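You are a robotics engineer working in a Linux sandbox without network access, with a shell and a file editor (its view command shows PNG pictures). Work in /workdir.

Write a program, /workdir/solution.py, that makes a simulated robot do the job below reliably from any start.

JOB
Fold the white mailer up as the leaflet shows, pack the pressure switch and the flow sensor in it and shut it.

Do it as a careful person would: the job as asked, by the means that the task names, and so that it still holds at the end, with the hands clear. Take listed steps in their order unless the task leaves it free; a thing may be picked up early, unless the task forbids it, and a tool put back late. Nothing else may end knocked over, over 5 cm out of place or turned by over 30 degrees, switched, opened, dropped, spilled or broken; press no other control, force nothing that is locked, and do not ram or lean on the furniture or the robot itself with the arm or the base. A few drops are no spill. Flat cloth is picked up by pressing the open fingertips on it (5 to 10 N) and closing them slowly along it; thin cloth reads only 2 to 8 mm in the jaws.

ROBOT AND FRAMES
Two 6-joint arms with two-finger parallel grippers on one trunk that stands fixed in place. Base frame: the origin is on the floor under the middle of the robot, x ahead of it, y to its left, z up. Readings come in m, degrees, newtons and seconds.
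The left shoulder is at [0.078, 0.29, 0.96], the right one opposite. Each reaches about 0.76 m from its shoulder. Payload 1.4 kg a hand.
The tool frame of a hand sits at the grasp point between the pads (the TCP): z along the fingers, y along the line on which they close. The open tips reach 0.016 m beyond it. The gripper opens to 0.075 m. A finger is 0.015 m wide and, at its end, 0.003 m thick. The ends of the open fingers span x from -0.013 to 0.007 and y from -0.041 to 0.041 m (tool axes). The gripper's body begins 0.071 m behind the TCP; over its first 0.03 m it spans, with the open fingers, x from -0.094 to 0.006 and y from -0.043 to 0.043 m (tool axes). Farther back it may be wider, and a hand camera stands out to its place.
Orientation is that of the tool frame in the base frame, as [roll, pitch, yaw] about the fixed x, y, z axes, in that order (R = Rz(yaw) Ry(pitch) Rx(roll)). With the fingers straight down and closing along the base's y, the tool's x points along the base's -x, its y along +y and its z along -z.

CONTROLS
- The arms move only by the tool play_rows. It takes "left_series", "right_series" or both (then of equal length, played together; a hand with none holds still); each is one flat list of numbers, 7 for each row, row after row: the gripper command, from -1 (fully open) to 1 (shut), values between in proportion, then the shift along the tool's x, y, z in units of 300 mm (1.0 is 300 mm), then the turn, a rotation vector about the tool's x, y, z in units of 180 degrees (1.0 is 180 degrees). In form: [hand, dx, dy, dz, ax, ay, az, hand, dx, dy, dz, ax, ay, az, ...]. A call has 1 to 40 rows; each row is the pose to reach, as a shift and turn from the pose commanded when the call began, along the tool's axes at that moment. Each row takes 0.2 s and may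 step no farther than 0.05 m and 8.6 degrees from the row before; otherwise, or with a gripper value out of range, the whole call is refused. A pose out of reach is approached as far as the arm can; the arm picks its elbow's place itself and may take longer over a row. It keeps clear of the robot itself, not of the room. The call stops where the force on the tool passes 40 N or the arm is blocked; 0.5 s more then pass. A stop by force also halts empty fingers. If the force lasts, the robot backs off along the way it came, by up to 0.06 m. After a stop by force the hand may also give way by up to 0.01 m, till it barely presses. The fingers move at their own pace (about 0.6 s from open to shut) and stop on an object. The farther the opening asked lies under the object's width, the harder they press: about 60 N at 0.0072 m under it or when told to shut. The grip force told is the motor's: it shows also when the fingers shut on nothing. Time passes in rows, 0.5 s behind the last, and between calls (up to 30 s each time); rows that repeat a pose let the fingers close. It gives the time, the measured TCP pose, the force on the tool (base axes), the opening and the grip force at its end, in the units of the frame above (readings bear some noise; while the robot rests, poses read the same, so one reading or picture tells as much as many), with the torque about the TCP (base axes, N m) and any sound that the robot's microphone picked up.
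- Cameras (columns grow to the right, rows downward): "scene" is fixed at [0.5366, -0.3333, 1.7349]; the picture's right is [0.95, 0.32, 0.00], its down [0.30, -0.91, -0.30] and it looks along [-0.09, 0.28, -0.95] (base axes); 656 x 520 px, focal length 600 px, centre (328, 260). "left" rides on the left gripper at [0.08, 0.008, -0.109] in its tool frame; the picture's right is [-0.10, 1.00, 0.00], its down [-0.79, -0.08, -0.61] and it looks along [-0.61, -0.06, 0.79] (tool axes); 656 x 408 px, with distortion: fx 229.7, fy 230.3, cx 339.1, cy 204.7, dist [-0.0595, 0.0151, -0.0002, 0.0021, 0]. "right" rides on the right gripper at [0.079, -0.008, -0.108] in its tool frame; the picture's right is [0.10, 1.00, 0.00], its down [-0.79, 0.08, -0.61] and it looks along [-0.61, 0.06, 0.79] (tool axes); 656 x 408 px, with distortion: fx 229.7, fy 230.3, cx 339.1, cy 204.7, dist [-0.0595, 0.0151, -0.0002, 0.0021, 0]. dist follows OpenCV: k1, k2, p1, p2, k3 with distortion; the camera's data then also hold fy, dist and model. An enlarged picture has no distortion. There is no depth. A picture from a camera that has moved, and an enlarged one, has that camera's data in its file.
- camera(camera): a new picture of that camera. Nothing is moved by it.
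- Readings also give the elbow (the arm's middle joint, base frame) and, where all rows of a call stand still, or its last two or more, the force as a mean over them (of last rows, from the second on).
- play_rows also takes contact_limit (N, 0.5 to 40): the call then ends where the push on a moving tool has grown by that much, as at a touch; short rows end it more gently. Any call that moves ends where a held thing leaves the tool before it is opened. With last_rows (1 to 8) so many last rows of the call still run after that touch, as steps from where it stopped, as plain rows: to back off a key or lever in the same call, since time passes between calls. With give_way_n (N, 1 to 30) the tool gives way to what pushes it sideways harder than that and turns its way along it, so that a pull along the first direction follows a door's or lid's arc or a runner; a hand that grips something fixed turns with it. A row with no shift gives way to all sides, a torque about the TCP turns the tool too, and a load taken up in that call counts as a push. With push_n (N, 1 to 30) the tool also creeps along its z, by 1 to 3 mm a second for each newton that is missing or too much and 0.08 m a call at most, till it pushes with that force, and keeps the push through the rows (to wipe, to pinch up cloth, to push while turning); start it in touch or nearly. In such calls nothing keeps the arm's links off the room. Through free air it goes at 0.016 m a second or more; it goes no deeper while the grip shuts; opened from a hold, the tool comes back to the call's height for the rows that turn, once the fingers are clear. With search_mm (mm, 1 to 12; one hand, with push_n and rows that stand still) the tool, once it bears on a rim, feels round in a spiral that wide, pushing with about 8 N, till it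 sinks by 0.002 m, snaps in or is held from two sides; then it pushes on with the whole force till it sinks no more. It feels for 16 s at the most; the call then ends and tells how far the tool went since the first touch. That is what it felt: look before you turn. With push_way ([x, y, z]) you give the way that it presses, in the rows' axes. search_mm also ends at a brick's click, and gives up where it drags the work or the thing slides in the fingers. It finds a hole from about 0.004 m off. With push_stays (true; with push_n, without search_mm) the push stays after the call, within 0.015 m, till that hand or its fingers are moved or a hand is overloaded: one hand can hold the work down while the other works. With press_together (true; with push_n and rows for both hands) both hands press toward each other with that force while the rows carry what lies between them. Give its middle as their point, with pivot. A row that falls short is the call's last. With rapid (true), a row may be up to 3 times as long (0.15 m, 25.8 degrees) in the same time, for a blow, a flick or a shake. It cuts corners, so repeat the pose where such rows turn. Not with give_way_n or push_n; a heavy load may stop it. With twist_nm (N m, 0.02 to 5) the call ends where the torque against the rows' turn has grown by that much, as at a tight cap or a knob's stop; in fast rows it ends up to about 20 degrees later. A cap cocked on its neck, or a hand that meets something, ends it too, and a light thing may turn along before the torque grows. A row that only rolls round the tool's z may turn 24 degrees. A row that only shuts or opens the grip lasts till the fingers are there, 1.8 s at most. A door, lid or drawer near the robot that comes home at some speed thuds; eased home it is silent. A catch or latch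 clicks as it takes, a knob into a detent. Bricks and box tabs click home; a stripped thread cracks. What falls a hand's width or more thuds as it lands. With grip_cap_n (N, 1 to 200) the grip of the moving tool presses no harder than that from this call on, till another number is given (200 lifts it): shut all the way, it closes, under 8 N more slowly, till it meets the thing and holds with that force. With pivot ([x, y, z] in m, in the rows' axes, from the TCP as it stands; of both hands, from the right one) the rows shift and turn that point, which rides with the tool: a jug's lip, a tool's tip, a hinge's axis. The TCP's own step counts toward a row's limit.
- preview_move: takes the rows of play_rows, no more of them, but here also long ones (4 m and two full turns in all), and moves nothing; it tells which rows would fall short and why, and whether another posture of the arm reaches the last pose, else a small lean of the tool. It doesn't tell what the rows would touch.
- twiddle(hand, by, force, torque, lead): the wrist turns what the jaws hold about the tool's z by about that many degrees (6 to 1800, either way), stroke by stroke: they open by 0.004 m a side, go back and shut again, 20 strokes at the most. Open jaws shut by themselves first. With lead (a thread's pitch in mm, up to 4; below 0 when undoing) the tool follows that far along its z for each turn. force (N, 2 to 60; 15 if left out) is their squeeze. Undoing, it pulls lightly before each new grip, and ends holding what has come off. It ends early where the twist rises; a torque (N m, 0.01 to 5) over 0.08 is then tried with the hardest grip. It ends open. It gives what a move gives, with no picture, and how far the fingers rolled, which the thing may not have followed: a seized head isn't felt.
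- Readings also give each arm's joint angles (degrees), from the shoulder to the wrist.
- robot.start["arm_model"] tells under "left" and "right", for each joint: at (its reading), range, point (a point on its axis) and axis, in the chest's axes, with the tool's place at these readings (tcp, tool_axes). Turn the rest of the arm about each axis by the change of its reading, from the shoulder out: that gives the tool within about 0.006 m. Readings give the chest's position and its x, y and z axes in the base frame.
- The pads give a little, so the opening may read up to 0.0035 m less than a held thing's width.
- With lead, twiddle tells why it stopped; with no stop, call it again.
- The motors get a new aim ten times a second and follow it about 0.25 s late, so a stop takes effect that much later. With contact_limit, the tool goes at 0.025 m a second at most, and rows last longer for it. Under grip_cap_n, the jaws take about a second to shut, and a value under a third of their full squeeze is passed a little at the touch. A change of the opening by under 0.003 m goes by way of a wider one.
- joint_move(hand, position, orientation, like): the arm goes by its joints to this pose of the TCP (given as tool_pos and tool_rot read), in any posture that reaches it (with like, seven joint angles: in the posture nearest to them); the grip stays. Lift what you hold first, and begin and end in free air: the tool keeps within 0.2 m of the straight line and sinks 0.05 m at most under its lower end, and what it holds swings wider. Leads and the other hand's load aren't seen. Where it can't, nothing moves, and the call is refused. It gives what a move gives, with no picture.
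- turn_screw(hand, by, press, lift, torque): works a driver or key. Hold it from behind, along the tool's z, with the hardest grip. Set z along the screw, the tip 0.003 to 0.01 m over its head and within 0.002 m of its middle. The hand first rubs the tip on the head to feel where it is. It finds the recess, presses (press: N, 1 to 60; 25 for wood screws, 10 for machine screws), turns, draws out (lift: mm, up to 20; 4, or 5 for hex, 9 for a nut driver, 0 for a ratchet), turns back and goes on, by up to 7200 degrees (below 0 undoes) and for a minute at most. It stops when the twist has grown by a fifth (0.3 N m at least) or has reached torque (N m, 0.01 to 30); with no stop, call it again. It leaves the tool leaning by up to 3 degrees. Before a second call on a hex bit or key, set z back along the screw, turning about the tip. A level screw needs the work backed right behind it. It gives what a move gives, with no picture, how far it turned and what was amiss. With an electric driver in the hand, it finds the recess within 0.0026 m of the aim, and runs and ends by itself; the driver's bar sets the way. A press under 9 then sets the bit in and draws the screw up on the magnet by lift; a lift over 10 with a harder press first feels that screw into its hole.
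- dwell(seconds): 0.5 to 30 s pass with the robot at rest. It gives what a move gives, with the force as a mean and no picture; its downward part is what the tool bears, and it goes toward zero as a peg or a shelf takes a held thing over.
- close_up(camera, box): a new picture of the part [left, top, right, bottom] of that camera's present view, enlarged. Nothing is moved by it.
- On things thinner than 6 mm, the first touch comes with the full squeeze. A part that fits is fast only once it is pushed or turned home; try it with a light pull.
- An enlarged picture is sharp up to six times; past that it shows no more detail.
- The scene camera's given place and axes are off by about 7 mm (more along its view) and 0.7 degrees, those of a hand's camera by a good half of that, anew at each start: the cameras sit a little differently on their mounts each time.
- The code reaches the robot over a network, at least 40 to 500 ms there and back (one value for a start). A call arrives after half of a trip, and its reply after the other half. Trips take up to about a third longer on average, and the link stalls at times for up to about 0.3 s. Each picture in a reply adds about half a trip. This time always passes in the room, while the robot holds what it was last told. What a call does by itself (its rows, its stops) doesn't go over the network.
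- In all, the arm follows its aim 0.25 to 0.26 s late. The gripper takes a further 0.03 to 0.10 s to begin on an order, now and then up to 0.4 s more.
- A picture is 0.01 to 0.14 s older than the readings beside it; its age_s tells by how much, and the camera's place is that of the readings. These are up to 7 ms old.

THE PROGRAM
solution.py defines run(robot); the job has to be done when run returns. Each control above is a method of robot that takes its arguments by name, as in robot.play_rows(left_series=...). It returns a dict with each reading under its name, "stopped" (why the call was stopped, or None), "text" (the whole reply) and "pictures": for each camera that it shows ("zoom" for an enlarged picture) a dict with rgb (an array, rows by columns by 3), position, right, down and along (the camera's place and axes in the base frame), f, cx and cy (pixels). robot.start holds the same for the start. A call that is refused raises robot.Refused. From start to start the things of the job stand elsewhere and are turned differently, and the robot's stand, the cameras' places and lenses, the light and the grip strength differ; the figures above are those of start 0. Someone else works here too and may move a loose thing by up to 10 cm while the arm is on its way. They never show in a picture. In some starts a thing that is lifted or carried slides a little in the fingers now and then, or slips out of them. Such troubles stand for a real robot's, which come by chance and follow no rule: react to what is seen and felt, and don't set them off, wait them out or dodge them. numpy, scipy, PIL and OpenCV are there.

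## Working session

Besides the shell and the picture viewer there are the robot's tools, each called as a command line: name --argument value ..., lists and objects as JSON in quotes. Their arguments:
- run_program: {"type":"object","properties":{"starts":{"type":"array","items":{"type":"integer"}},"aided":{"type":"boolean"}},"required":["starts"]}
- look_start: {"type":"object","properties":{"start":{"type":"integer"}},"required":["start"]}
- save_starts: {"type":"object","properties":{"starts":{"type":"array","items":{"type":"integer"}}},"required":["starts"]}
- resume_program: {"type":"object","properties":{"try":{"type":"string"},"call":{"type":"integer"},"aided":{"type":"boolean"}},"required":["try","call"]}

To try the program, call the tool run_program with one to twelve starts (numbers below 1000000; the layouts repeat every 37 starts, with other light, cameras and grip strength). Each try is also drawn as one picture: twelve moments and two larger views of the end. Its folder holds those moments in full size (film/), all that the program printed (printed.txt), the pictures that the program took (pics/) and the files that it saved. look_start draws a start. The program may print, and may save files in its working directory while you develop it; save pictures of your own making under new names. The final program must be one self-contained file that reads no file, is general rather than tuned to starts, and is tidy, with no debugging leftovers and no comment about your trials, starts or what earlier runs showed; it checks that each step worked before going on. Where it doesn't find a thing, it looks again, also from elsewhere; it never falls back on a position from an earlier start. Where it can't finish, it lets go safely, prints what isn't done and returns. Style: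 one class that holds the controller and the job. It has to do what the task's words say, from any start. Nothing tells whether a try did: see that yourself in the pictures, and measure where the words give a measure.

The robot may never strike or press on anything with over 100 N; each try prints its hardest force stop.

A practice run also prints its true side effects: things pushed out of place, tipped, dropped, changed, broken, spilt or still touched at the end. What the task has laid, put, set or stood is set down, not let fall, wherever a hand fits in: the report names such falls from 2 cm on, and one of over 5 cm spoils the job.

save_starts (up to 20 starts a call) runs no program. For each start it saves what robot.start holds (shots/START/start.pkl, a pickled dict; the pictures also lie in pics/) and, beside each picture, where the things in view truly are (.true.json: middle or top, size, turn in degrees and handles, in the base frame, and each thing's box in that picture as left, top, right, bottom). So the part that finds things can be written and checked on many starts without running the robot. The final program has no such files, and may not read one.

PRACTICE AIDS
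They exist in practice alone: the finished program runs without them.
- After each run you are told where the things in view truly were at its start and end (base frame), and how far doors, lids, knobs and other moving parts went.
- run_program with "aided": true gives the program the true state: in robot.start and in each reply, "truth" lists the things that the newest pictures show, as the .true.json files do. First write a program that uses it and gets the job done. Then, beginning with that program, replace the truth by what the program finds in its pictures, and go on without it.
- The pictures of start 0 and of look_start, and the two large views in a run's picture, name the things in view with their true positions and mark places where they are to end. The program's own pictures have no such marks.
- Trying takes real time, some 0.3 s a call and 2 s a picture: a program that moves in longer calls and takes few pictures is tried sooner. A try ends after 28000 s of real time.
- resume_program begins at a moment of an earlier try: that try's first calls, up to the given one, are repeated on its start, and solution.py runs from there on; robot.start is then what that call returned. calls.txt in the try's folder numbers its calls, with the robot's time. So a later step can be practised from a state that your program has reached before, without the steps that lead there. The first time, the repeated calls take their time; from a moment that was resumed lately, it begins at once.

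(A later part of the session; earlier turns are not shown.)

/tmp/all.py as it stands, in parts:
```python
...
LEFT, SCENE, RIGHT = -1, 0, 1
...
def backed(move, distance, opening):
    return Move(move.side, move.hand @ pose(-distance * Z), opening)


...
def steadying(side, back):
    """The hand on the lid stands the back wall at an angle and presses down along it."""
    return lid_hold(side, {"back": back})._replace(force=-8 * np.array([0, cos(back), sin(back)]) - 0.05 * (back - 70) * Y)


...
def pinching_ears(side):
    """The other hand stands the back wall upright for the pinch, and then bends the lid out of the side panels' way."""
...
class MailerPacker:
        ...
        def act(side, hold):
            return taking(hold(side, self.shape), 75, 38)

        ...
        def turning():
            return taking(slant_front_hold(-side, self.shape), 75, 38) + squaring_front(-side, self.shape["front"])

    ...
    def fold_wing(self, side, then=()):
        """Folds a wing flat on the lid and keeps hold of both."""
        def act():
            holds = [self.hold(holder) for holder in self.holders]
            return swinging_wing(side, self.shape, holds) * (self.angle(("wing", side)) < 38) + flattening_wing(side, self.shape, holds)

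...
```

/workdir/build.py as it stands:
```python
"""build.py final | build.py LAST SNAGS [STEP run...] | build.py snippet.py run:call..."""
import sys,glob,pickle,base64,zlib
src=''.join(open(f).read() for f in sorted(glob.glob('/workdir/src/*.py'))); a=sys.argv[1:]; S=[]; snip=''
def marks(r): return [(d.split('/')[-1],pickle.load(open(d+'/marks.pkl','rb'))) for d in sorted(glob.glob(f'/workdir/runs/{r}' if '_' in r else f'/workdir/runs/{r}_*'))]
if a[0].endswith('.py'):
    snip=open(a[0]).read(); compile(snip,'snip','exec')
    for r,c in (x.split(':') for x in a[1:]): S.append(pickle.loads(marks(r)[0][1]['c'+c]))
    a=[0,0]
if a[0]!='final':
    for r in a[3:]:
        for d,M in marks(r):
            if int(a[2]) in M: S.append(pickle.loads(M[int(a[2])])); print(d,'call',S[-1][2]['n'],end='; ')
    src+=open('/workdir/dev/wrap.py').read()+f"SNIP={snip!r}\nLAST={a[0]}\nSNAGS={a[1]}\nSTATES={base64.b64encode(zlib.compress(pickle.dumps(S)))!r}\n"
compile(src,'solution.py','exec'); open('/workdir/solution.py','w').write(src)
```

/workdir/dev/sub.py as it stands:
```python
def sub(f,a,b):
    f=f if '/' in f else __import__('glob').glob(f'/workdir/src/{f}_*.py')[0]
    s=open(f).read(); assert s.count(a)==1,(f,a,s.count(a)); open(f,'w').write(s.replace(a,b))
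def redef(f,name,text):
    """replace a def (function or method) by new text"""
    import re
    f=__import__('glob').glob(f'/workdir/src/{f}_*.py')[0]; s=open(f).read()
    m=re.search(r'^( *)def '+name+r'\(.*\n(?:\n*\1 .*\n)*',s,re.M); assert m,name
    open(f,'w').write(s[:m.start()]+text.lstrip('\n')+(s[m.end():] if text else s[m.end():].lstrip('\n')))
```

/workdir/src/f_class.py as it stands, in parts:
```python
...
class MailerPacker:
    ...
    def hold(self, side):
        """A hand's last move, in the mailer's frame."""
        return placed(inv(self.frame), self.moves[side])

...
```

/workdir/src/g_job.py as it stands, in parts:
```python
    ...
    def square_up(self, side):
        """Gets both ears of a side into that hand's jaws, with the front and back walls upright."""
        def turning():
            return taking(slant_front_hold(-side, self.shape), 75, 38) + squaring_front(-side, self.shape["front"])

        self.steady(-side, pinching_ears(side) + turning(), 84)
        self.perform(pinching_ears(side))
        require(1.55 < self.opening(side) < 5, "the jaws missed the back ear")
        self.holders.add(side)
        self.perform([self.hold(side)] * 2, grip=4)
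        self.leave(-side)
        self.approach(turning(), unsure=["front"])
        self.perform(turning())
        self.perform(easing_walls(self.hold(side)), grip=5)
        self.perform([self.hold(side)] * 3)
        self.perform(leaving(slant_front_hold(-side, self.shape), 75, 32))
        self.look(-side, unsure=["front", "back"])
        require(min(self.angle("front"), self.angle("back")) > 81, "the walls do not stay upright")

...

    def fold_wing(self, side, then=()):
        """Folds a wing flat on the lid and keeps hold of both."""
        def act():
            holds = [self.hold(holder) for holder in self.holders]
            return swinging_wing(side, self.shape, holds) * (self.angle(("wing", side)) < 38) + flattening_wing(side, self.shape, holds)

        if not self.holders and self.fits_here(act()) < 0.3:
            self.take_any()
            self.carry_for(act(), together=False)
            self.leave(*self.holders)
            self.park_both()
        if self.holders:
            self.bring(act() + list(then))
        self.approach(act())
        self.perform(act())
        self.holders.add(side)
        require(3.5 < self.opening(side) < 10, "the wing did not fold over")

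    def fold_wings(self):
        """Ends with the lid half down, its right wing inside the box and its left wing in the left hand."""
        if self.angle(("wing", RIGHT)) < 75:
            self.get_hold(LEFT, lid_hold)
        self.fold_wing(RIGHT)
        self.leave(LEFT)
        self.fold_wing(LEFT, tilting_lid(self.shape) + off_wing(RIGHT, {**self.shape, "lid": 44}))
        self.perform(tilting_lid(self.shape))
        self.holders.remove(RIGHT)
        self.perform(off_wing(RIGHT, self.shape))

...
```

```bash
cd /workdir && cat dev/dry2.py; cat >> dev/dry2.py <<'E'
_th=p.thick
p.thick=lambda:60 if any(f.name=='get_under_front' for f in traceback.extract_stack()) and 'grip=14' in ''.join(f.line for f in traceback.extract_stack()) and 'PRY_UP' in ''.join(f.line for f in traceback.extract_stack()) else _th()
E
(python3 dev/dry.py 13 17 | cut -c1-900)
```

```text
import traceback
def thick():
    f=[f.name for f in traceback.extract_stack()]
    if 'pick' in f or ('pack_next' in f and 'approach' in f and 'take' not in f): return 28
    return 5 if 'fold_wing' in f else 2
p.thick=thick
p.spot=lambda item,*a: item in p.things
p.make_out=lambda *a:0
p.shot=lambda *a:Shot(0,0,0,0,0,0)
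17 -0.4@350,100,-26 s lack7:__init__/__init__/slide_for s s s s s |1 |2 -0.1@320,292,-18 1.2@550,100,-54 |3 -0.1@320,280,-62 |4 1.6@380,304,-54 |5 2.6@330,172,-74 1.6@320,-20,-110 |6 |7 0.9@430,196,-98 |8 3.0@440,196,-82 3.1@430,196,-78 |9 2.8@380,184,-58 |10 |11 1.9@370,232,-82 |12 SNAG a place is out of reach ['shut_lid', 'fold_wings', 'leave', 'perform', 'spygo', 'go'] t=492 n=206 pics=93 cpu=76
```

```bash
cd /workdir && cat > /tmp/a.py <<'E'
exec(open('/workdir/dev/sub.py').read())
sub('g','''        self.fold_wing(RIGHT)
''','''        self.fold_wing(RIGHT, [backed(self.hold(side), 75, 32) for side in self.holders])
''')
sub('g','def fold_wing(self, side, then=()):','def fold_wing(self, side, then):')
sub('g','act() + list(then)','act() + then')
sub('g','pinching_ears(side) + turning(), 84)','pinching_ears(side) + [backed(steadying(-side, 87), 75, 32)] + turning(), 84)')
E
python3 /tmp/a.py; python3 build.py 13 2; (python3 dev/dry.py 13 > v/dry.txt 2>&1 &)
```

```text
(no output)
```

run_program --starts '[1,4,14,17,21,25,33,9]' --aided true

```text
start 1: the program ran to its end; ended at 352 s after 246 calls; force stops 3, the hardest at 40 N; side effects: none; picture: runs/107_start1/film.png
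truly, at the start (base frame, m): white mailer middle [0.258, 0.09, 0.741], turned -82.0 degrees; pressure switch middle [0.646, -0.076, 0.754], turned 28.0 degrees; white mailer inside top [0.262, 0.091, 0.743], turned -82.0 degrees; flow sensor middle [0.61, 0.006, 0.754], turned 18.0 degrees; white mailer left back ear middle [0.321, 0.202, 0.741], turned to 0.0 degrees (shut 90.0, open 0.0); white mailer left lid wing middle [0.401, 0.203, 0.741], turned to 0.0 degrees (shut 90.0, open 0.0); white mailer left outer wall middle [0.243, 0.2, 0.741], turned to -0.0 degrees (shut 90.0, open 0.0); white mailer left wall top middle [0.239, 0.231, 0.741], turned to -0.0 degrees (shut 90.0, open 0.0); white mailer back wall middle [0.337, 0.101, 0.741], turned to -0.0 degrees (shut 90.0, open 0.0); white mailer left inner wall middle [0.234, 0.26, 0.741], turned to -0.0 degrees (shut 90.0, open 0.0); white mailer lid middle [0.413, 0.112, 0.741], turned to -0.0 degrees (shut 90.0, open 0.0); white mailer left front ear middle [0.167, 0.181, 0.741], turned to -0.0 degrees (shut 90.0, open 0.0); white mailer tuck flap middle [0.486, 0.122, 0.741], turned to -0.0 degrees (shut 90.0, open 0.0); white mailer front wall middle [0.181, 0.079, 0.741], turned to 0.0 degrees (shut 90.0, open 0.0); white mailer right lid wing middle [0.427, 0.021, 0.741], turned to 0.0 degrees (shut 90.0, open 0.0); white mailer right back ear middle [0.349, 0.0, 0.741], turned to 0.0 degrees (shut 90.0, open 0.0)
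truly, at the end (base frame, m): white mailer middle [0.367, -0.019, 0.741], turned -41.0 degrees; pressure switch middle [0.646, -0.076, 0.754], turned 28.0 degrees; white mailer inside top [0.37, -0.016, 0.743], turned -41.0 degrees; flow sensor middle [0.61, 0.006, 0.754], turned 18.0 degrees; white mailer left back ear middle [0.339, 0.103, 0.756], turned to 1.1 degrees (shut 90.0, open 0.0); white mailer left lid wing middle [0.391, 0.146, 0.799], turned to 1.2 degrees (shut 90.0, open 0.0); white mailer left outer wall middle [0.284, 0.054, 0.742], turned to 0.6 degrees (shut 90.0, open 0.0); white mailer left wall top middle [0.261, 0.075, 0.742], turned to 0.0 degrees (shut 90.0, open 0.0); white mailer left inner wall middle [0.239, 0.094, 0.742], turned to 0.0 degrees (shut 90.0, open 0.0); white mailer back wall middle [0.417, 0.037, 0.757], turned to 33.3 degrees (shut 90.0, open 0.0); white mailer lid middle [0.46, 0.085, 0.799], turned to -0.4 degrees (shut 90.0, open 0.0); white mailer left front ear middle [0.248, 0.0, 0.764], turned to 0.0 degrees (shut 90.0, open 0.0); white mailer tuck flap middle [0.5, 0.132, 0.839], turned to 0.5 degrees (shut 90.0, open 0.0); white mailer front wall middle [0.324, -0.068, 0.765], turned to 59.2 degrees (shut 90.0, open 0.0); white mailer right lid wing middle [0.529, 0.025, 0.799], turned to 0.3 degrees (shut 90.0, open 0.0); white mailer right back ear middle [0.493, -0.032, 0.756], turned to 0.3 degrees (shut 90.0, open 0.0)
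truly, parts that move: white mailer left back ear turns from 90 (shut) to 0 (open) degrees: 0 at the start, 0 to 1.4 on the way, 1.1 at the end; white mailer left lid wing turns from 90 (shut) to 0 (open) degrees: 0 at the start, 0 to 1.4 on the way, 1.2 at the end; white mailer left outer wall turns from 90 (shut) to 0 (open) degrees: -0 at the start, -0 to 1.3 on the way, 0.6 at the end; white mailer left wall top turns from 90 (shut) to 0 (open) degrees: -0 at the start, -0 to -0 on the way, 0 at the end; white mailer back wall turns from 90 (shut) to 0 (open) degrees: -0 at the start, -0.1 to 37.4 on the way, 33.3 at the end; white mailer left inner wall turns from 90 (shut) to 0 (open) degrees: -0 at the start, -0 to -0 on the way, 0 at the end; white mailer lid turns from 90 (shut) to 0 (open) degrees: -0 at the start, -0.4 to 1 on the way, -0.4 at the end; white mailer left front ear turns from 90 (shut) to 0 (open) degrees: -0 at the start, -0 to -0 on the way, 0 at the end
Trying to fold the back wall up: stopped in row 7 (left hand): the force on the tool passed its limit at 40 N (the readings are from after the stop); the commanded pose is now the measured one.
Trying to fold the back wall up: stopped in row 7 (left hand): the force on the tool passed its limit at 40 N (the readings are from after the stop); the commanded pose is now the measured one.

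start 4: the program ran to its end; ended at 687 s after 420 calls; force stops 1, the hardest at 40 N; side effects: mailer left back ear is still touched; picture: runs/107_start4/film.png
truly, at the start (base frame, m): white mailer middle [0.319, 0.19, 0.741], turned -22.0 degrees; pressure switch middle [0.509, -0.093, 0.754], turned -32.0 degrees; white mailer inside top [0.321, 0.194, 0.743], turned -22.0 degrees; flow sensor middle [0.562, -0.021, 0.754], turned -42.0 degrees; white mailer back wall middle [0.349, 0.264, 0.741], turned to -0.0 degrees (shut 90.0, open 0.0); white mailer lid middle [0.377, 0.336, 0.741], turned to -0.0 degrees (shut 90.0, open 0.0); white mailer left back ear middle [0.253, 0.3, 0.741], turned to 0.0 degrees (shut 90.0, open 0.0); white mailer left lid wing middle [0.292, 0.37, 0.741], turned to 0.0 degrees (shut 90.0, open 0.0); white mailer right back ear middle [0.443, 0.224, 0.741], turned to 0.0 degrees (shut 90.0, open 0.0); white mailer right lid wing middle [0.463, 0.302, 0.741], turned to 0.0 degrees (shut 90.0, open 0.0); white mailer left outer wall middle [0.216, 0.231, 0.741], turned to -0.0 degrees (shut 90.0, open 0.0); white mailer tuck flap middle [0.405, 0.404, 0.741], turned to -0.0 degrees (shut 90.0, open 0.0); white mailer right outer wall middle [0.422, 0.149, 0.741], turned to -0.0 degrees (shut 90.0, open 0.0); white mailer left wall top middle [0.188, 0.243, 0.741], turned to -0.0 degrees (shut 90.0, open 0.0); white mailer front wall middle [0.29, 0.117, 0.741], turned to 0.0 degrees (shut 90.0, open 0.0); white mailer right wall top middle [0.451, 0.138, 0.741], turned to -0.0 degrees (shut 90.0, open 0.0)
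truly, at the end (base frame, m): white mailer middle [0.446, 0.135, 0.741], turned -89.0 degrees; pressure switch middle [0.494, -0.112, 0.754], turned -25.0 degrees; white mailer inside top [0.45, 0.135, 0.743], turned -89.0 degrees; flow sensor middle [0.539, -0.034, 0.754], turned -35.0 degrees; white mailer left back ear middle [0.474, 0.217, 0.767], turned to 86.4 degrees (shut 90.0, open 0.0); white mailer left outer wall middle [0.445, 0.245, 0.75], turned to 17.2 degrees (shut 90.0, open 0.0); white mailer left front ear middle [0.399, 0.222, 0.775], turned to 71.8 degrees (shut 90.0, open 0.0); white mailer left wall top middle [0.445, 0.274, 0.759], turned to 10.2 degrees (shut 90.0, open 0.0); white mailer right front ear middle [0.401, 0.046, 0.774], turned to 67.4 degrees (shut 90.0, open 0.0); white mailer left inner wall middle [0.444, 0.301, 0.774], turned to 1.2 degrees (shut 90.0, open 0.0); white mailer left lid wing middle [0.5, 0.228, 0.847], turned to 0.6 degrees (shut 90.0, open 0.0); white mailer back wall middle [0.497, 0.136, 0.769], turned to 91.1 degrees (shut 90.0, open 0.0); white mailer right inner wall middle [0.448, -0.013, 0.8], turned to 1.3 degrees (shut 90.0, open 0.0); white mailer right wall top middle [0.448, 0.005, 0.777], turned to 15.6 degrees (shut 90.0, open 0.0); white mailer front wall middle [0.381, 0.135, 0.765], turned to 60.5 degrees (shut 90.0, open 0.0); white mailer right outer wall middle [0.448, 0.03, 0.758], turned to 36.0 degrees (shut 90.0, open 0.0)
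truly, parts that move: white mailer back wall turns from 90 (shut) to 0 (open) degrees: -0 at the start, -0.1 to 92.8 on the way, 91.1 at the end; white mailer lid turns from 90 (shut) to 0 (open) degrees: -0 at the start, -9.3 to 4.6 on the way, -6 at the end; white mailer left back ear turns from 90 (shut) to 0 (open) degrees: 0 at the start, -0.2 to 90.8 on the way, 86.4 at the end; white mailer left lid wing turns from 90 (shut) to 0 (open) degrees: 0 at the start, 0 to 1.4 on the way, 0.6 at the end; white mailer right back ear turns from 90 (shut) to 0 (open) degrees: 0 at the start, -1.3 to 87.6 on the way, 86 at the end; white mailer right lid wing turns from 90 (shut) to 0 (open) degrees: 0 at the start, 0 to 1.3 on the way, 0.2 at the end; white mailer left outer wall turns from 90 (shut) to 0 (open) degrees: -0 at the start, -0 to 80.2 on the way, 17.2 at the end; white mailer tuck flap turns from 90 (shut) to 0 (open) degrees: -0 at the start, -0 to 0.6 on the way, 0.4 at the end
Trying to make room: the blank could not be slid to where there is room.
Trying to fold the left ears in: stopped in row 39 (left hand): the force on the tool passed its limit at 40 N (the readings are from after the stop); the commanded pose is now the measured one.

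start 14: the program ran to its end; ended at 500 s after 265 calls; force stops 1, the hardest at 40 N; side effects: mailer left back ear is still touched; picture: runs/107_start14/film.png
truly, at the start (base frame, m): white mailer middle [0.365, 0.002, 0.741], turned -73.0 degrees; pressure switch middle [0.685, -0.111, 0.754], turned -123.0 degrees; white mailer inside top [0.369, 0.003, 0.743], turned -73.0 degrees; flow sensor middle [0.755, -0.166, 0.754], turned -133.0 degrees; white mailer left front ear middle [0.26, 0.076, 0.741], turned to -0.0 degrees (shut 90.0, open 0.0); white mailer left outer wall middle [0.332, 0.108, 0.741], turned to -0.0 degrees (shut 90.0, open 0.0); white mailer left wall top middle [0.323, 0.137, 0.741], turned to -0.0 degrees (shut 90.0, open 0.0); white mailer left inner wall middle [0.314, 0.166, 0.741], turned to -0.0 degrees (shut 90.0, open 0.0); white mailer front wall middle [0.29, -0.022, 0.741], turned to 0.0 degrees (shut 90.0, open 0.0); white mailer left back ear middle [0.408, 0.123, 0.741], turned to 0.0 degrees (shut 90.0, open 0.0); white mailer back wall middle [0.441, 0.025, 0.741], turned to -0.0 degrees (shut 90.0, open 0.0); white mailer right front ear middle [0.322, -0.119, 0.741], turned to -0.0 degrees (shut 90.0, open 0.0); white mailer left lid wing middle [0.487, 0.136, 0.741], turned to 0.0 degrees (shut 90.0, open 0.0); white mailer right outer wall middle [0.398, -0.104, 0.741], turned to -0.0 degrees (shut 90.0, open 0.0); white mailer lid middle [0.514, 0.048, 0.741], turned to -0.0 degrees (shut 90.0, open 0.0); white mailer right back ear middle [0.47, -0.073, 0.741], turned to 0.0 degrees (shut 90.0, open 0.0)
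truly, at the end (base frame, m): white mailer middle [0.491, -0.02, 0.741], turned -112.0 degrees; pressure switch middle [0.685, -0.111, 0.754], turned -123.0 degrees; white mailer inside top [0.494, -0.021, 0.743], turned -112.0 degrees; flow sensor middle [0.755, -0.166, 0.754], turned -133.0 degrees; white mailer left back ear middle [0.548, 0.044, 0.768], turned to 88.9 degrees (shut 90.0, open 0.0); white mailer left outer wall middle [0.532, 0.082, 0.749], turned to 16.2 degrees (shut 90.0, open 0.0); white mailer left front ear middle [0.482, 0.08, 0.774], turned to 66.5 degrees (shut 90.0, open 0.0); white mailer left wall top middle [0.543, 0.109, 0.758], turned to 10.1 degrees (shut 90.0, open 0.0); white mailer right front ear middle [0.416, -0.085, 0.774], turned to 68.2 degrees (shut 90.0, open 0.0); white mailer left inner wall middle [0.553, 0.134, 0.772], turned to 1.2 degrees (shut 90.0, open 0.0); white mailer left lid wing middle [0.58, 0.043, 0.847], turned to -0.0 degrees (shut 90.0, open 0.0); white mailer back wall middle [0.539, -0.039, 0.769], turned to 88.3 degrees (shut 90.0, open 0.0); white mailer right inner wall middle [0.434, -0.16, 0.797], turned to 1.1 degrees (shut 90.0, open 0.0); white mailer right wall top middle [0.441, -0.141, 0.775], turned to 12.1 degrees (shut 90.0, open 0.0); white mailer front wall middle [0.431, 0.004, 0.766], turned to 63.1 degrees (shut 90.0, open 0.0); white mailer right outer wall middle [0.451, -0.118, 0.757], turned to 34.4 degrees (shut 90.0, open 0.0)
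truly, parts that move: white mailer left front ear turns from 90 (shut) to 0 (open) degrees: -0 at the start, -4.6 to 83.6 on the way, 66.5 at the end; white mailer left outer wall turns from 90 (shut) to 0 (open) degrees: -0 at the start, -0 to 80.3 on the way, 16.2 at the end; white mailer left wall top turns from 90 (shut) to 0 (open) degrees: -0 at the start, -0 to 14.4 on the way, 10.1 at the end; white mailer left inner wall turns from 90 (shut) to 0 (open) degrees: -0 at the start, -0 to 3.6 on the way, 1.2 at the end; white mailer front wall turns from 90 (shut) to 0 (open) degrees: 0 at the start, 0 to 92.8 on the way, 63.1 at the end; white mailer left back ear turns from 90 (shut) to 0 (open) degrees: 0 at the start, -1.1 to 90.7 on the way, 88.9 at the end; white mailer back wall turns from 90 (shut) to 0 (open) degrees: -0 at the start, -0.1 to 92.8 on the way, 88.3 at the end; white mailer right front ear turns from 90 (shut) to 0 (open) degrees: -0 at the start, -0 to 87.6 on the way, 68.2 at the end
Trying to fold the left ears in: stopped in row 38 (left hand): the force on the tool passed its limit at 40 N (the readings are from after the stop); the commanded pose is now the measured one.
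Trying to roll and lock the right wall: the walls do not stay upright.

start 17: the program ran to its end; ended at 684 s after 368 calls; force stops 2, the hardest at 40 N; side effects: mailer left back ear is still touched; picture: runs/107_start17/film.png
truly, at the start (base frame, m): white mailer middle [0.251, 0.081, 0.741], turned -64.0 degrees; pressure switch middle [0.505, -0.068, 0.754], turned 139.0 degrees; white mailer inside top [0.254, 0.082, 0.743], turned -64.0 degrees; flow sensor middle [0.441, -0.131, 0.754], turned 129.0 degrees; white mailer lid middle [0.391, 0.149, 0.741], turned to -0.0 degrees (shut 90.0, open 0.0); white mailer right inner wall middle [0.326, -0.074, 0.741], turned to -0.0 degrees (shut 90.0, open 0.0); white mailer left lid wing middle [0.352, 0.232, 0.741], turned to 0.0 degrees (shut 90.0, open 0.0); white mailer back wall middle [0.322, 0.115, 0.741], turned to -0.0 degrees (shut 90.0, open 0.0); white mailer right wall top middle [0.313, -0.047, 0.741], turned to -0.0 degrees (shut 90.0, open 0.0); white mailer left back ear middle [0.276, 0.207, 0.741], turned to 0.0 degrees (shut 90.0, open 0.0); white mailer tuck flap middle [0.458, 0.181, 0.741], turned to -0.0 degrees (shut 90.0, open 0.0); white mailer right outer wall middle [0.299, -0.019, 0.741], turned to -0.0 degrees (shut 90.0, open 0.0); white mailer right front ear middle [0.226, -0.045, 0.741], turned to -0.0 degrees (shut 90.0, open 0.0); white mailer right lid wing middle [0.432, 0.067, 0.741], turned to 0.0 degrees (shut 90.0, open 0.0); white mailer right back ear middle [0.365, 0.023, 0.741], turned to 0.0 degrees (shut 90.0, open 0.0); white mailer left outer wall middle [0.202, 0.181, 0.741], turned to -0.0 degrees (shut 90.0, open 0.0)
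truly, at the end (base frame, m): white mailer middle [0.443, 0.138, 0.741], turned -93.0 degrees; pressure switch middle [0.494, -0.111, 0.754], turned 141.0 degrees; white mailer inside top [0.447, 0.138, 0.743], turned -93.0 degrees; flow sensor middle [0.457, -0.142, 0.754], turned 133.0 degrees; white mailer left back ear middle [0.478, 0.217, 0.769], turned to 88.4 degrees (shut 90.0, open 0.0); white mailer left outer wall middle [0.449, 0.248, 0.75], turned to 16.9 degrees (shut 90.0, open 0.0); white mailer left front ear middle [0.401, 0.232, 0.774], turned to 61.3 degrees (shut 90.0, open 0.0); white mailer left wall top middle [0.451, 0.277, 0.759], turned to 11.2 degrees (shut 90.0, open 0.0); white mailer right front ear middle [0.392, 0.052, 0.774], turned to 64.8 degrees (shut 90.0, open 0.0); white mailer left inner wall middle [0.452, 0.304, 0.774], turned to 1.2 degrees (shut 90.0, open 0.0); white mailer left lid wing middle [0.51, 0.227, 0.846], turned to 0.7 degrees (shut 90.0, open 0.0); white mailer back wall middle [0.496, 0.136, 0.769], turned to 87.0 degrees (shut 90.0, open 0.0); white mailer front wall middle [0.379, 0.142, 0.765], turned to 60.7 degrees (shut 90.0, open 0.0); white mailer right wall top middle [0.436, 0.006, 0.774], turned to 10.2 degrees (shut 90.0, open 0.0); white mailer right inner wall middle [0.435, -0.015, 0.794], turned to 1.3 degrees (shut 90.0, open 0.0); white mailer right outer wall middle [0.438, 0.032, 0.756], turned to 32.6 degrees (shut 90.0, open 0.0)
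truly, parts that move: white mailer lid turns from 90 (shut) to 0 (open) degrees: -0 at the start, -8.3 to 3.9 on the way, -5.9 at the end; white mailer right inner wall turns from 90 (shut) to 0 (open) degrees: -0 at the start, -0 to 3.7 on the way, 1.3 at the end; white mailer left lid wing turns from 90 (shut) to 0 (open) degrees: 0 at the start, 0 to 0.9 on the way, 0.7 at the end; white mailer back wall turns from 90 (shut) to 0 (open) degrees: -0 at the start, -0.1 to 91.1 on the way, 87 at the end; white mailer right wall top turns from 90 (shut) to 0 (open) degrees: -0 at the start, -0.2 to 14.4 on the way, 10.2 at the end; white mailer left back ear turns from 90 (shut) to 0 (open) degrees: 0 at the start, 0 to 90.8 on the way, 88.4 at the end; white mailer tuck flap turns from 90 (shut) to 0 (open) degrees: -0 at the start, -0 to 0.5 on the way, 0.4 at the end; white mailer right outer wall turns from 90 (shut) to 0 (open) degrees: -0 at the start, -0.1 to 79.1 on the way, 32.6 at the end
Trying to fold the front wall up: stopped in row 4 (left hand): the force on the tool passed its limit at 40 N (the readings are from after the stop); the commanded pose is now the measured one.
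Trying to fold the back wall up: stopped in row 7 (left hand): the force on the tool passed its limit at 40 N (the readings are from after the stop); the commanded pose is now the measured one.

start 21: the program ran to its end; ended at 85 s after 36 calls; force stops 0; side effects: none; picture: runs/107_start21/film.png
truly, at the start (base frame, m): white mailer middle [0.272, 0.122, 0.741], turned -20.0 degrees; pressure switch middle [0.673, -0.011, 0.754], turned 109.0 degrees; white mailer inside top [0.273, 0.125, 0.743], turned -20.0 degrees; flow sensor middle [0.586, -0.033, 0.754], turned 99.0 degrees; white mailer back wall middle [0.3, 0.196, 0.741], turned to -0.0 degrees (shut 90.0, open 0.0); white mailer lid middle [0.327, 0.268, 0.741], turned to -0.0 degrees (shut 90.0, open 0.0); white mailer right lid wing middle [0.413, 0.237, 0.741], turned to 0.0 degrees (shut 90.0, open 0.0); white mailer right back ear middle [0.395, 0.159, 0.741], turned to 0.0 degrees (shut 90.0, open 0.0); white mailer left lid wing middle [0.241, 0.301, 0.741], turned to 0.0 degrees (shut 90.0, open 0.0); white mailer tuck flap middle [0.352, 0.337, 0.741], turned to -0.0 degrees (shut 90.0, open 0.0); white mailer left back ear middle [0.203, 0.23, 0.741], turned to 0.0 degrees (shut 90.0, open 0.0); white mailer right outer wall middle [0.376, 0.083, 0.741], turned to -0.0 degrees (shut 90.0, open 0.0); white mailer left outer wall middle [0.168, 0.16, 0.741], turned to -0.0 degrees (shut 90.0, open 0.0); white mailer right wall top middle [0.405, 0.072, 0.741], turned to -0.0 degrees (shut 90.0, open 0.0); white mailer left wall top middle [0.139, 0.171, 0.741], turned to -0.0 degrees (shut 90.0, open 0.0); white mailer front wall middle [0.244, 0.048, 0.741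], turned to 0.0 degrees (shut 90.0, open 0.0)
truly, at the end (base frame, m): white mailer middle [0.272, 0.122, 0.741], turned -20.0 degrees; pressure switch middle [0.673, -0.011, 0.754], turned 109.0 degrees; white mailer inside top [0.273, 0.125, 0.743], turned -20.0 degrees; flow sensor middle [0.586, -0.033, 0.754], turned 99.0 degrees; white mailer front wall middle [0.244, 0.048, 0.741], turned to 0.0 degrees (shut 90.0, open 0.0); white mailer right outer wall middle [0.376, 0.083, 0.741], turned to -0.0 degrees (shut 90.0, open 0.0); white mailer right front ear middle [0.341, 0.013, 0.741], turned to -0.0 degrees (shut 90.0, open 0.0); white mailer back wall middle [0.3, 0.196, 0.741], turned to -0.0 degrees (shut 90.0, open 0.0); white mailer right wall top middle [0.405, 0.072, 0.741], turned to -0.0 degrees (shut 90.0, open 0.0); white mailer right back ear middle [0.395, 0.159, 0.741], turned to 0.0 degrees (shut 90.0, open 0.0); white mailer left front ear middle [0.149, 0.085, 0.741], turned to -0.0 degrees (shut 90.0, open 0.0); white mailer left outer wall middle [0.168, 0.16, 0.741], turned to -0.0 degrees (shut 90.0, open 0.0); white mailer right inner wall middle [0.433, 0.062, 0.741], turned to -0.0 degrees (shut 90.0, open 0.0); white mailer left lid wing middle [0.241, 0.301, 0.741], turned to 0.0 degrees (shut 90.0, open 0.0); white mailer left back ear middle [0.203, 0.23, 0.741], turned to 0.0 degrees (shut 90.0, open 0.0); white mailer left wall top middle [0.139, 0.171, 0.741], turned to -0.0 degrees (shut 90.0, open 0.0)
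truly, parts that move: white mailer back wall turns from 90 (shut) to 0 (open) degrees: -0 at the start, -0 to -0 on the way, -0 at the end; white mailer lid turns from 90 (shut) to 0 (open) degrees: -0 at the start, -0 to -0 on the way, -0 at the end; white mailer right lid wing turns from 90 (shut) to 0 (open) degrees: 0 at the start, 0 to 0 on the way, 0 at the end; white mailer right back ear turns from 90 (shut) to 0 (open) degrees: 0 at the start, 0 to 0 on the way, 0 at the end; white mailer left lid wing turns from 90 (shut) to 0 (open) degrees: 0 at the start, 0 to 0 on the way, 0 at the end; white mailer tuck flap turns from 90 (shut) to 0 (open) degrees: -0 at the start, -0 to -0 on the way, -0 at the end; white mailer left back ear turns from 90 (shut) to 0 (open) degrees: 0 at the start, 0 to 0 on the way, 0 at the end; white mailer right outer wall turns from 90 (shut) to 0 (open) degrees: -0 at the start, -0 to -0 on the way, -0 at the end
Trying to find the mailer: a place is out of reach.
Trying to find the mailer: a place is out of reach.

start 25: the program ran to its end; ended at 473 s after 290 calls; force stops 3, the hardest at 40 N; side effects: none; picture: runs/107_start25/film.png
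truly, at the start (base frame, m): white mailer middle [0.362, 0.096, 0.741], turned 48.0 degrees; pressure switch middle [0.573, -0.092, 0.754], turned 77.0 degrees; white mailer inside top [0.359, 0.098, 0.743], turned 48.0 degrees; flow sensor middle [0.487, -0.065, 0.754], turned 67.0 degrees; white mailer back wall middle [0.303, 0.149, 0.741], turned to -0.0 degrees (shut 90.0, open 0.0); white mailer lid middle [0.246, 0.201, 0.741], turned to -0.0 degrees (shut 90.0, open 0.0); white mailer left back ear middle [0.235, 0.072, 0.741], turned to 0.0 degrees (shut 90.0, open 0.0); white mailer right back ear middle [0.373, 0.223, 0.741], turned to 0.0 degrees (shut 90.0, open 0.0); white mailer left lid wing middle [0.184, 0.134, 0.741], turned to 0.0 degrees (shut 90.0, open 0.0); white mailer right lid wing middle [0.308, 0.269, 0.741], turned to 0.0 degrees (shut 90.0, open 0.0); white mailer tuck flap middle [0.192, 0.251, 0.741], turned to -0.0 degrees (shut 90.0, open 0.0); white mailer left outer wall middle [0.287, 0.014, 0.741], turned to -0.0 degrees (shut 90.0, open 0.0); white mailer right outer wall middle [0.437, 0.177, 0.741], turned to -0.0 degrees (shut 90.0, open 0.0); white mailer left wall top middle [0.266, -0.009, 0.741], turned to -0.0 degrees (shut 90.0, open 0.0); white mailer right wall top middle [0.457, 0.2, 0.741], turned to -0.0 degrees (shut 90.0, open 0.0); white mailer front wall middle [0.42, 0.042, 0.741], turned to 0.0 degrees (shut 90.0, open 0.0)
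truly, at the end (base frame, m): white mailer middle [0.445, 0.117, 0.741], turned -21.0 degrees; pressure switch middle [0.581, -0.092, 0.754], turned 85.0 degrees; white mailer inside top [0.447, 0.121, 0.743], turned -21.0 degrees; flow sensor middle [0.501, -0.052, 0.754], turned 76.0 degrees; white mailer left back ear middle [0.376, 0.222, 0.756], turned to 1.2 degrees (shut 90.0, open 0.0); white mailer left lid wing middle [0.409, 0.28, 0.8], turned to 1.3 degrees (shut 90.0, open 0.0); white mailer left outer wall middle [0.342, 0.157, 0.742], turned to 0.6 degrees (shut 90.0, open 0.0); white mailer left wall top middle [0.313, 0.168, 0.742], turned to 0.0 degrees (shut 90.0, open 0.0); white mailer left inner wall middle [0.285, 0.179, 0.742], turned to -0.0 degrees (shut 90.0, open 0.0); white mailer back wall middle [0.472, 0.186, 0.757], turned to 33.6 degrees (shut 90.0, open 0.0); white mailer lid middle [0.495, 0.247, 0.799], turned to -0.2 degrees (shut 90.0, open 0.0); white mailer left front ear middle [0.327, 0.093, 0.764], turned to 0.0 degrees (shut 90.0, open 0.0); white mailer tuck flap middle [0.517, 0.304, 0.84], turned to 0.4 degrees (shut 90.0, open 0.0); white mailer front wall middle [0.422, 0.056, 0.765], turned to 59.9 degrees (shut 90.0, open 0.0); white mailer right lid wing middle [0.581, 0.214, 0.8], turned to 0.3 degrees (shut 90.0, open 0.0); white mailer right back ear middle [0.567, 0.148, 0.756], turned to 0.2 degrees (shut 90.0, open 0.0)
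truly, parts that move: white mailer back wall turns from 90 (shut) to 0 (open) degrees: -0 at the start, -0.1 to 36.5 on the way, 33.6 at the end; white mailer lid turns from 90 (shut) to 0 (open) degrees: -0 at the start, -0.2 to 1.1 on the way, -0.2 at the end; white mailer left back ear turns from 90 (shut) to 0 (open) degrees: 0 at the start, 0 to 1.4 on the way, 1.2 at the end; white mailer right back ear turns from 90 (shut) to 0 (open) degrees: 0 at the start, 0 to 0.2 on the way, 0.2 at the end; white mailer left lid wing turns from 90 (shut) to 0 (open) degrees: 0 at the start, 0 to 1.4 on the way, 1.3 at the end; white mailer right lid wing turns from 90 (shut) to 0 (open) degrees: 0 at the start, 0 to 0.3 on the way, 0.3 at the end; white mailer tuck flap turns from 90 (shut) to 0 (open) degrees: -0 at the start, -0 to 0.4 on the way, 0.4 at the end; white mailer left outer wall turns from 90 (shut) to 0 (open) degrees: -0 at the start, -0 to 1.2 on the way, 0.6 at the end
Trying to fold the back wall up: stopped in row 7 (left hand): the force on the tool passed its limit at 40 N (the readings are from after the stop); the commanded pose is now the measured one.
Trying to fold the back wall up: stopped in row 7 (left hand): the force on the tool passed its limit at 40 N (the readings are from after the stop); the commanded pose is now the measured one.

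start 33: the program ran to its end; ended at 315 s after 204 calls; force stops 3, the hardest at 40 N; side effects: none; picture: runs/107_start33/film.png
truly, at the start (base frame, m): white mailer middle [0.291, 0.109, 0.741], turned -83.0 degrees; pressure switch middle [0.49, -0.194, 0.754], turned -64.0 degrees; white mailer inside top [0.295, 0.109, 0.743], turned -83.0 degrees; flow sensor middle [0.573, -0.162, 0.754], turned -74.0 degrees; white mailer back wall middle [0.37, 0.118, 0.741], turned to -0.0 degrees (shut 90.0, open 0.0); white mailer left outer wall middle [0.278, 0.219, 0.741], turned to -0.0 degrees (shut 90.0, open 0.0); white mailer front wall middle [0.213, 0.099, 0.741], turned to 0.0 degrees (shut 90.0, open 0.0); white mailer left back ear middle [0.356, 0.22, 0.741], turned to 0.0 degrees (shut 90.0, open 0.0); white mailer left wall top middle [0.274, 0.25, 0.741], turned to -0.0 degrees (shut 90.0, open 0.0); white mailer left front ear middle [0.202, 0.201, 0.741], turned to -0.0 degrees (shut 90.0, open 0.0); white mailer right outer wall middle [0.304, -0.001, 0.741], turned to -0.0 degrees (shut 90.0, open 0.0); white mailer right back ear middle [0.38, 0.017, 0.741], turned to 0.0 degrees (shut 90.0, open 0.0); white mailer lid middle [0.446, 0.128, 0.741], turned to -0.0 degrees (shut 90.0, open 0.0); white mailer left inner wall middle [0.271, 0.279, 0.741], turned to -0.0 degrees (shut 90.0, open 0.0); white mailer left lid wing middle [0.436, 0.219, 0.741], turned to 0.0 degrees (shut 90.0, open 0.0); white mailer right front ear middle [0.226, -0.002, 0.741], turned to -0.0 degrees (shut 90.0, open 0.0)
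truly, at the end (base frame, m): white mailer middle [0.35, 0.078, 0.741], turned -42.0 degrees; pressure switch middle [0.49, -0.194, 0.754], turned -64.0 degrees; white mailer inside top [0.353, 0.081, 0.743], turned -42.0 degrees; flow sensor middle [0.573, -0.162, 0.754], turned -74.0 degrees; white mailer left back ear middle [0.323, 0.201, 0.755], turned to -0.2 degrees (shut 90.0, open 0.0); white mailer left lid wing middle [0.376, 0.244, 0.798], turned to 1.1 degrees (shut 90.0, open 0.0); white mailer left outer wall middle [0.267, 0.152, 0.742], turned to 0.6 degrees (shut 90.0, open 0.0); white mailer left wall top middle [0.245, 0.173, 0.742], turned to -0.0 degrees (shut 90.0, open 0.0); white mailer left inner wall middle [0.222, 0.193, 0.742], turned to 0.0 degrees (shut 90.0, open 0.0); white mailer back wall middle [0.4, 0.133, 0.756], turned to 32.1 degrees (shut 90.0, open 0.0); white mailer lid middle [0.444, 0.182, 0.797], turned to -0.3 degrees (shut 90.0, open 0.0); white mailer left front ear middle [0.23, 0.098, 0.764], turned to 0.1 degrees (shut 90.0, open 0.0); white mailer tuck flap middle [0.486, 0.228, 0.836], turned to 0.3 degrees (shut 90.0, open 0.0); white mailer front wall middle [0.306, 0.029, 0.765], turned to 58.5 degrees (shut 90.0, open 0.0); white mailer right lid wing middle [0.513, 0.121, 0.798], turned to 0.3 degrees (shut 90.0, open 0.0); white mailer right back ear middle [0.475, 0.064, 0.756], turned to 0.4 degrees (shut 90.0, open 0.0)
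truly, parts that move: white mailer back wall turns from 90 (shut) to 0 (open) degrees: -0 at the start, -0.1 to 37.2 on the way, 32.1 at the end; white mailer left outer wall turns from 90 (shut) to 0 (open) degrees: -0 at the start, -0 to 1.1 on the way, 0.6 at the end; white mailer front wall turns from 90 (shut) to 0 (open) degrees: 0 at the start, 0 to 59.7 on the way, 58.5 at the end; white mailer left back ear turns from 90 (shut) to 0 (open) degrees: 0 at the start, -0.2 to 1.1 on the way, -0.2 at the end; white mailer left wall top turns from 90 (shut) to 0 (open) degrees: -0 at the start, -0 to -0 on the way, -0 at the end; white mailer left front ear turns from 90 (shut) to 0 (open) degrees: -0 at the start, -0 to 0.1 on the way, 0.1 at the end; white mailer right outer wall turns from 90 (shut) to 0 (open) degrees: -0 at the start, -0.2 to 1.1 on the way, 0.1 at the end; white mailer right back ear turns from 90 (shut) to 0 (open) degrees: 0 at the start, 0 to 0.4 on the way, 0.4 at the end
Trying to fold the back wall up: stopped in row 8 (left hand): the force on the tool passed its limit at 40 N (the readings are from after the stop); the commanded pose is now the measured one.
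Trying to fold the back wall up: stopped in row 8 (left hand): the force on the tool passed its limit at 40 N (the readings are from after the stop); the commanded pose is now the measured one.

start 9: the program ran to its end; ended at 534 s after 289 calls; force stops 0; side effects: mailer left back ear is still touched; picture: runs/107_start9/film.png
truly, at the start (base frame, m): white mailer middle [0.337, 0.155, 0.741], turned -79.0 degrees; pressure switch middle [0.514, -0.062, 0.754], turned -113.0 degrees; white mailer inside top [0.341, 0.156, 0.743], turned -79.0 degrees; flow sensor middle [0.593, -0.104, 0.754], turned -123.0 degrees; white mailer back wall middle [0.415, 0.17, 0.741], turned to -0.0 degrees (shut 90.0, open 0.0); white mailer left outer wall middle [0.316, 0.265, 0.741], turned to -0.0 degrees (shut 90.0, open 0.0); white mailer left back ear middle [0.394, 0.27, 0.741], turned to 0.0 degrees (shut 90.0, open 0.0); white mailer front wall middle [0.259, 0.141, 0.741], turned to 0.0 degrees (shut 90.0, open 0.0); white mailer left wall top middle [0.31, 0.295, 0.741], turned to -0.0 degrees (shut 90.0, open 0.0); white mailer left front ear middle [0.241, 0.241, 0.741], turned to -0.0 degrees (shut 90.0, open 0.0); white mailer right outer wall middle [0.357, 0.046, 0.741], turned to -0.0 degrees (shut 90.0, open 0.0); white mailer right back ear middle [0.432, 0.069, 0.741], turned to 0.0 degrees (shut 90.0, open 0.0); white mailer lid middle [0.49, 0.185, 0.741], turned to -0.0 degrees (shut 90.0, open 0.0); white mailer left inner wall middle [0.305, 0.324, 0.741], turned to -0.0 degrees (shut 90.0, open 0.0); white mailer left lid wing middle [0.474, 0.275, 0.741], turned to 0.0 degrees (shut 90.0, open 0.0); white mailer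 right front ear middle [0.28, 0.04, 0.741], turned to -0.0 degrees (shut 90.0, open 0.0)
truly, at the end (base frame, m): white mailer middle [0.401, 0.097, 0.741], turned -99.0 degrees; pressure switch middle [0.514, -0.062, 0.754], turned -113.0 degrees; white mailer inside top [0.404, 0.096, 0.743], turned -99.0 degrees; flow sensor middle [0.593, -0.104, 0.754], turned -123.0 degrees; white mailer left back ear middle [0.444, 0.172, 0.769], turned to 87.7 degrees (shut 90.0, open 0.0); white mailer left outer wall middle [0.417, 0.199, 0.76], turned to 42.0 degrees (shut 90.0, open 0.0); white mailer left wall top middle [0.421, 0.221, 0.781], turned to 14.2 degrees (shut 90.0, open 0.0); white mailer left front ear middle [0.373, 0.189, 0.774], turned to 71.7 degrees (shut 90.0, open 0.0); white mailer left inner wall middle [0.424, 0.237, 0.807], turned to 1.3 degrees (shut 90.0, open 0.0); white mailer right front ear middle [0.344, 0.017, 0.774], turned to 68.6 degrees (shut 90.0, open 0.0); white mailer left lid wing middle [0.476, 0.177, 0.846], turned to 0.4 degrees (shut 90.0, open 0.0); white mailer back wall middle [0.453, 0.088, 0.769], turned to 87.0 degrees (shut 90.0, open 0.0); white mailer right inner wall middle [0.376, -0.05, 0.8], turned to 1.2 degrees (shut 90.0, open 0.0); white mailer right wall top middle [0.379, -0.031, 0.777], turned to 14.5 degrees (shut 90.0, open 0.0); white mailer front wall middle [0.339, 0.107, 0.766], turned to 66.8 degrees (shut 90.0, open 0.0); white mailer right outer wall middle [0.383, -0.007, 0.758], turned to 36.0 degrees (shut 90.0, open 0.0)
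truly, parts that move: white mailer back wall turns from 90 (shut) to 0 (open) degrees: -0 at the start, -0.1 to 91.7 on the way, 87 at the end; white mailer left outer wall turns from 90 (shut) to 0 (open) degrees: -0 at the start, -0.1 to 78.2 on the way, 42 at the end; white mailer left back ear turns from 90 (shut) to 0 (open) degrees: 0 at the start, 0 to 90.3 on the way, 87.7 at the end; white mailer front wall turns from 90 (shut) to 0 (open) degrees: 0 at the start, 0 to 95.6 on the way, 66.8 at the end; white mailer left wall top turns from 90 (shut) to 0 (open) degrees: -0 at the start, -0 to 19.4 on the way, 14.2 at the end; white mailer left front ear turns from 90 (shut) to 0 (open) degrees: -0 at the start, -1.2 to 89.7 on the way, 71.7 at the end; white mailer right outer wall turns from 90 (shut) to 0 (open) degrees: -0 at the start, -0.1 to 79.1 on the way, 36 at the end; white mailer right back ear turns from 90 (shut) to 0 (open) degrees: 0 at the start, -1.3 to 86.8 on the way, 80.5 at the end
Trying to fold the front wall up: the front wall does not stand.
Trying to roll and lock the right wall: the walls do not stay upright.
```

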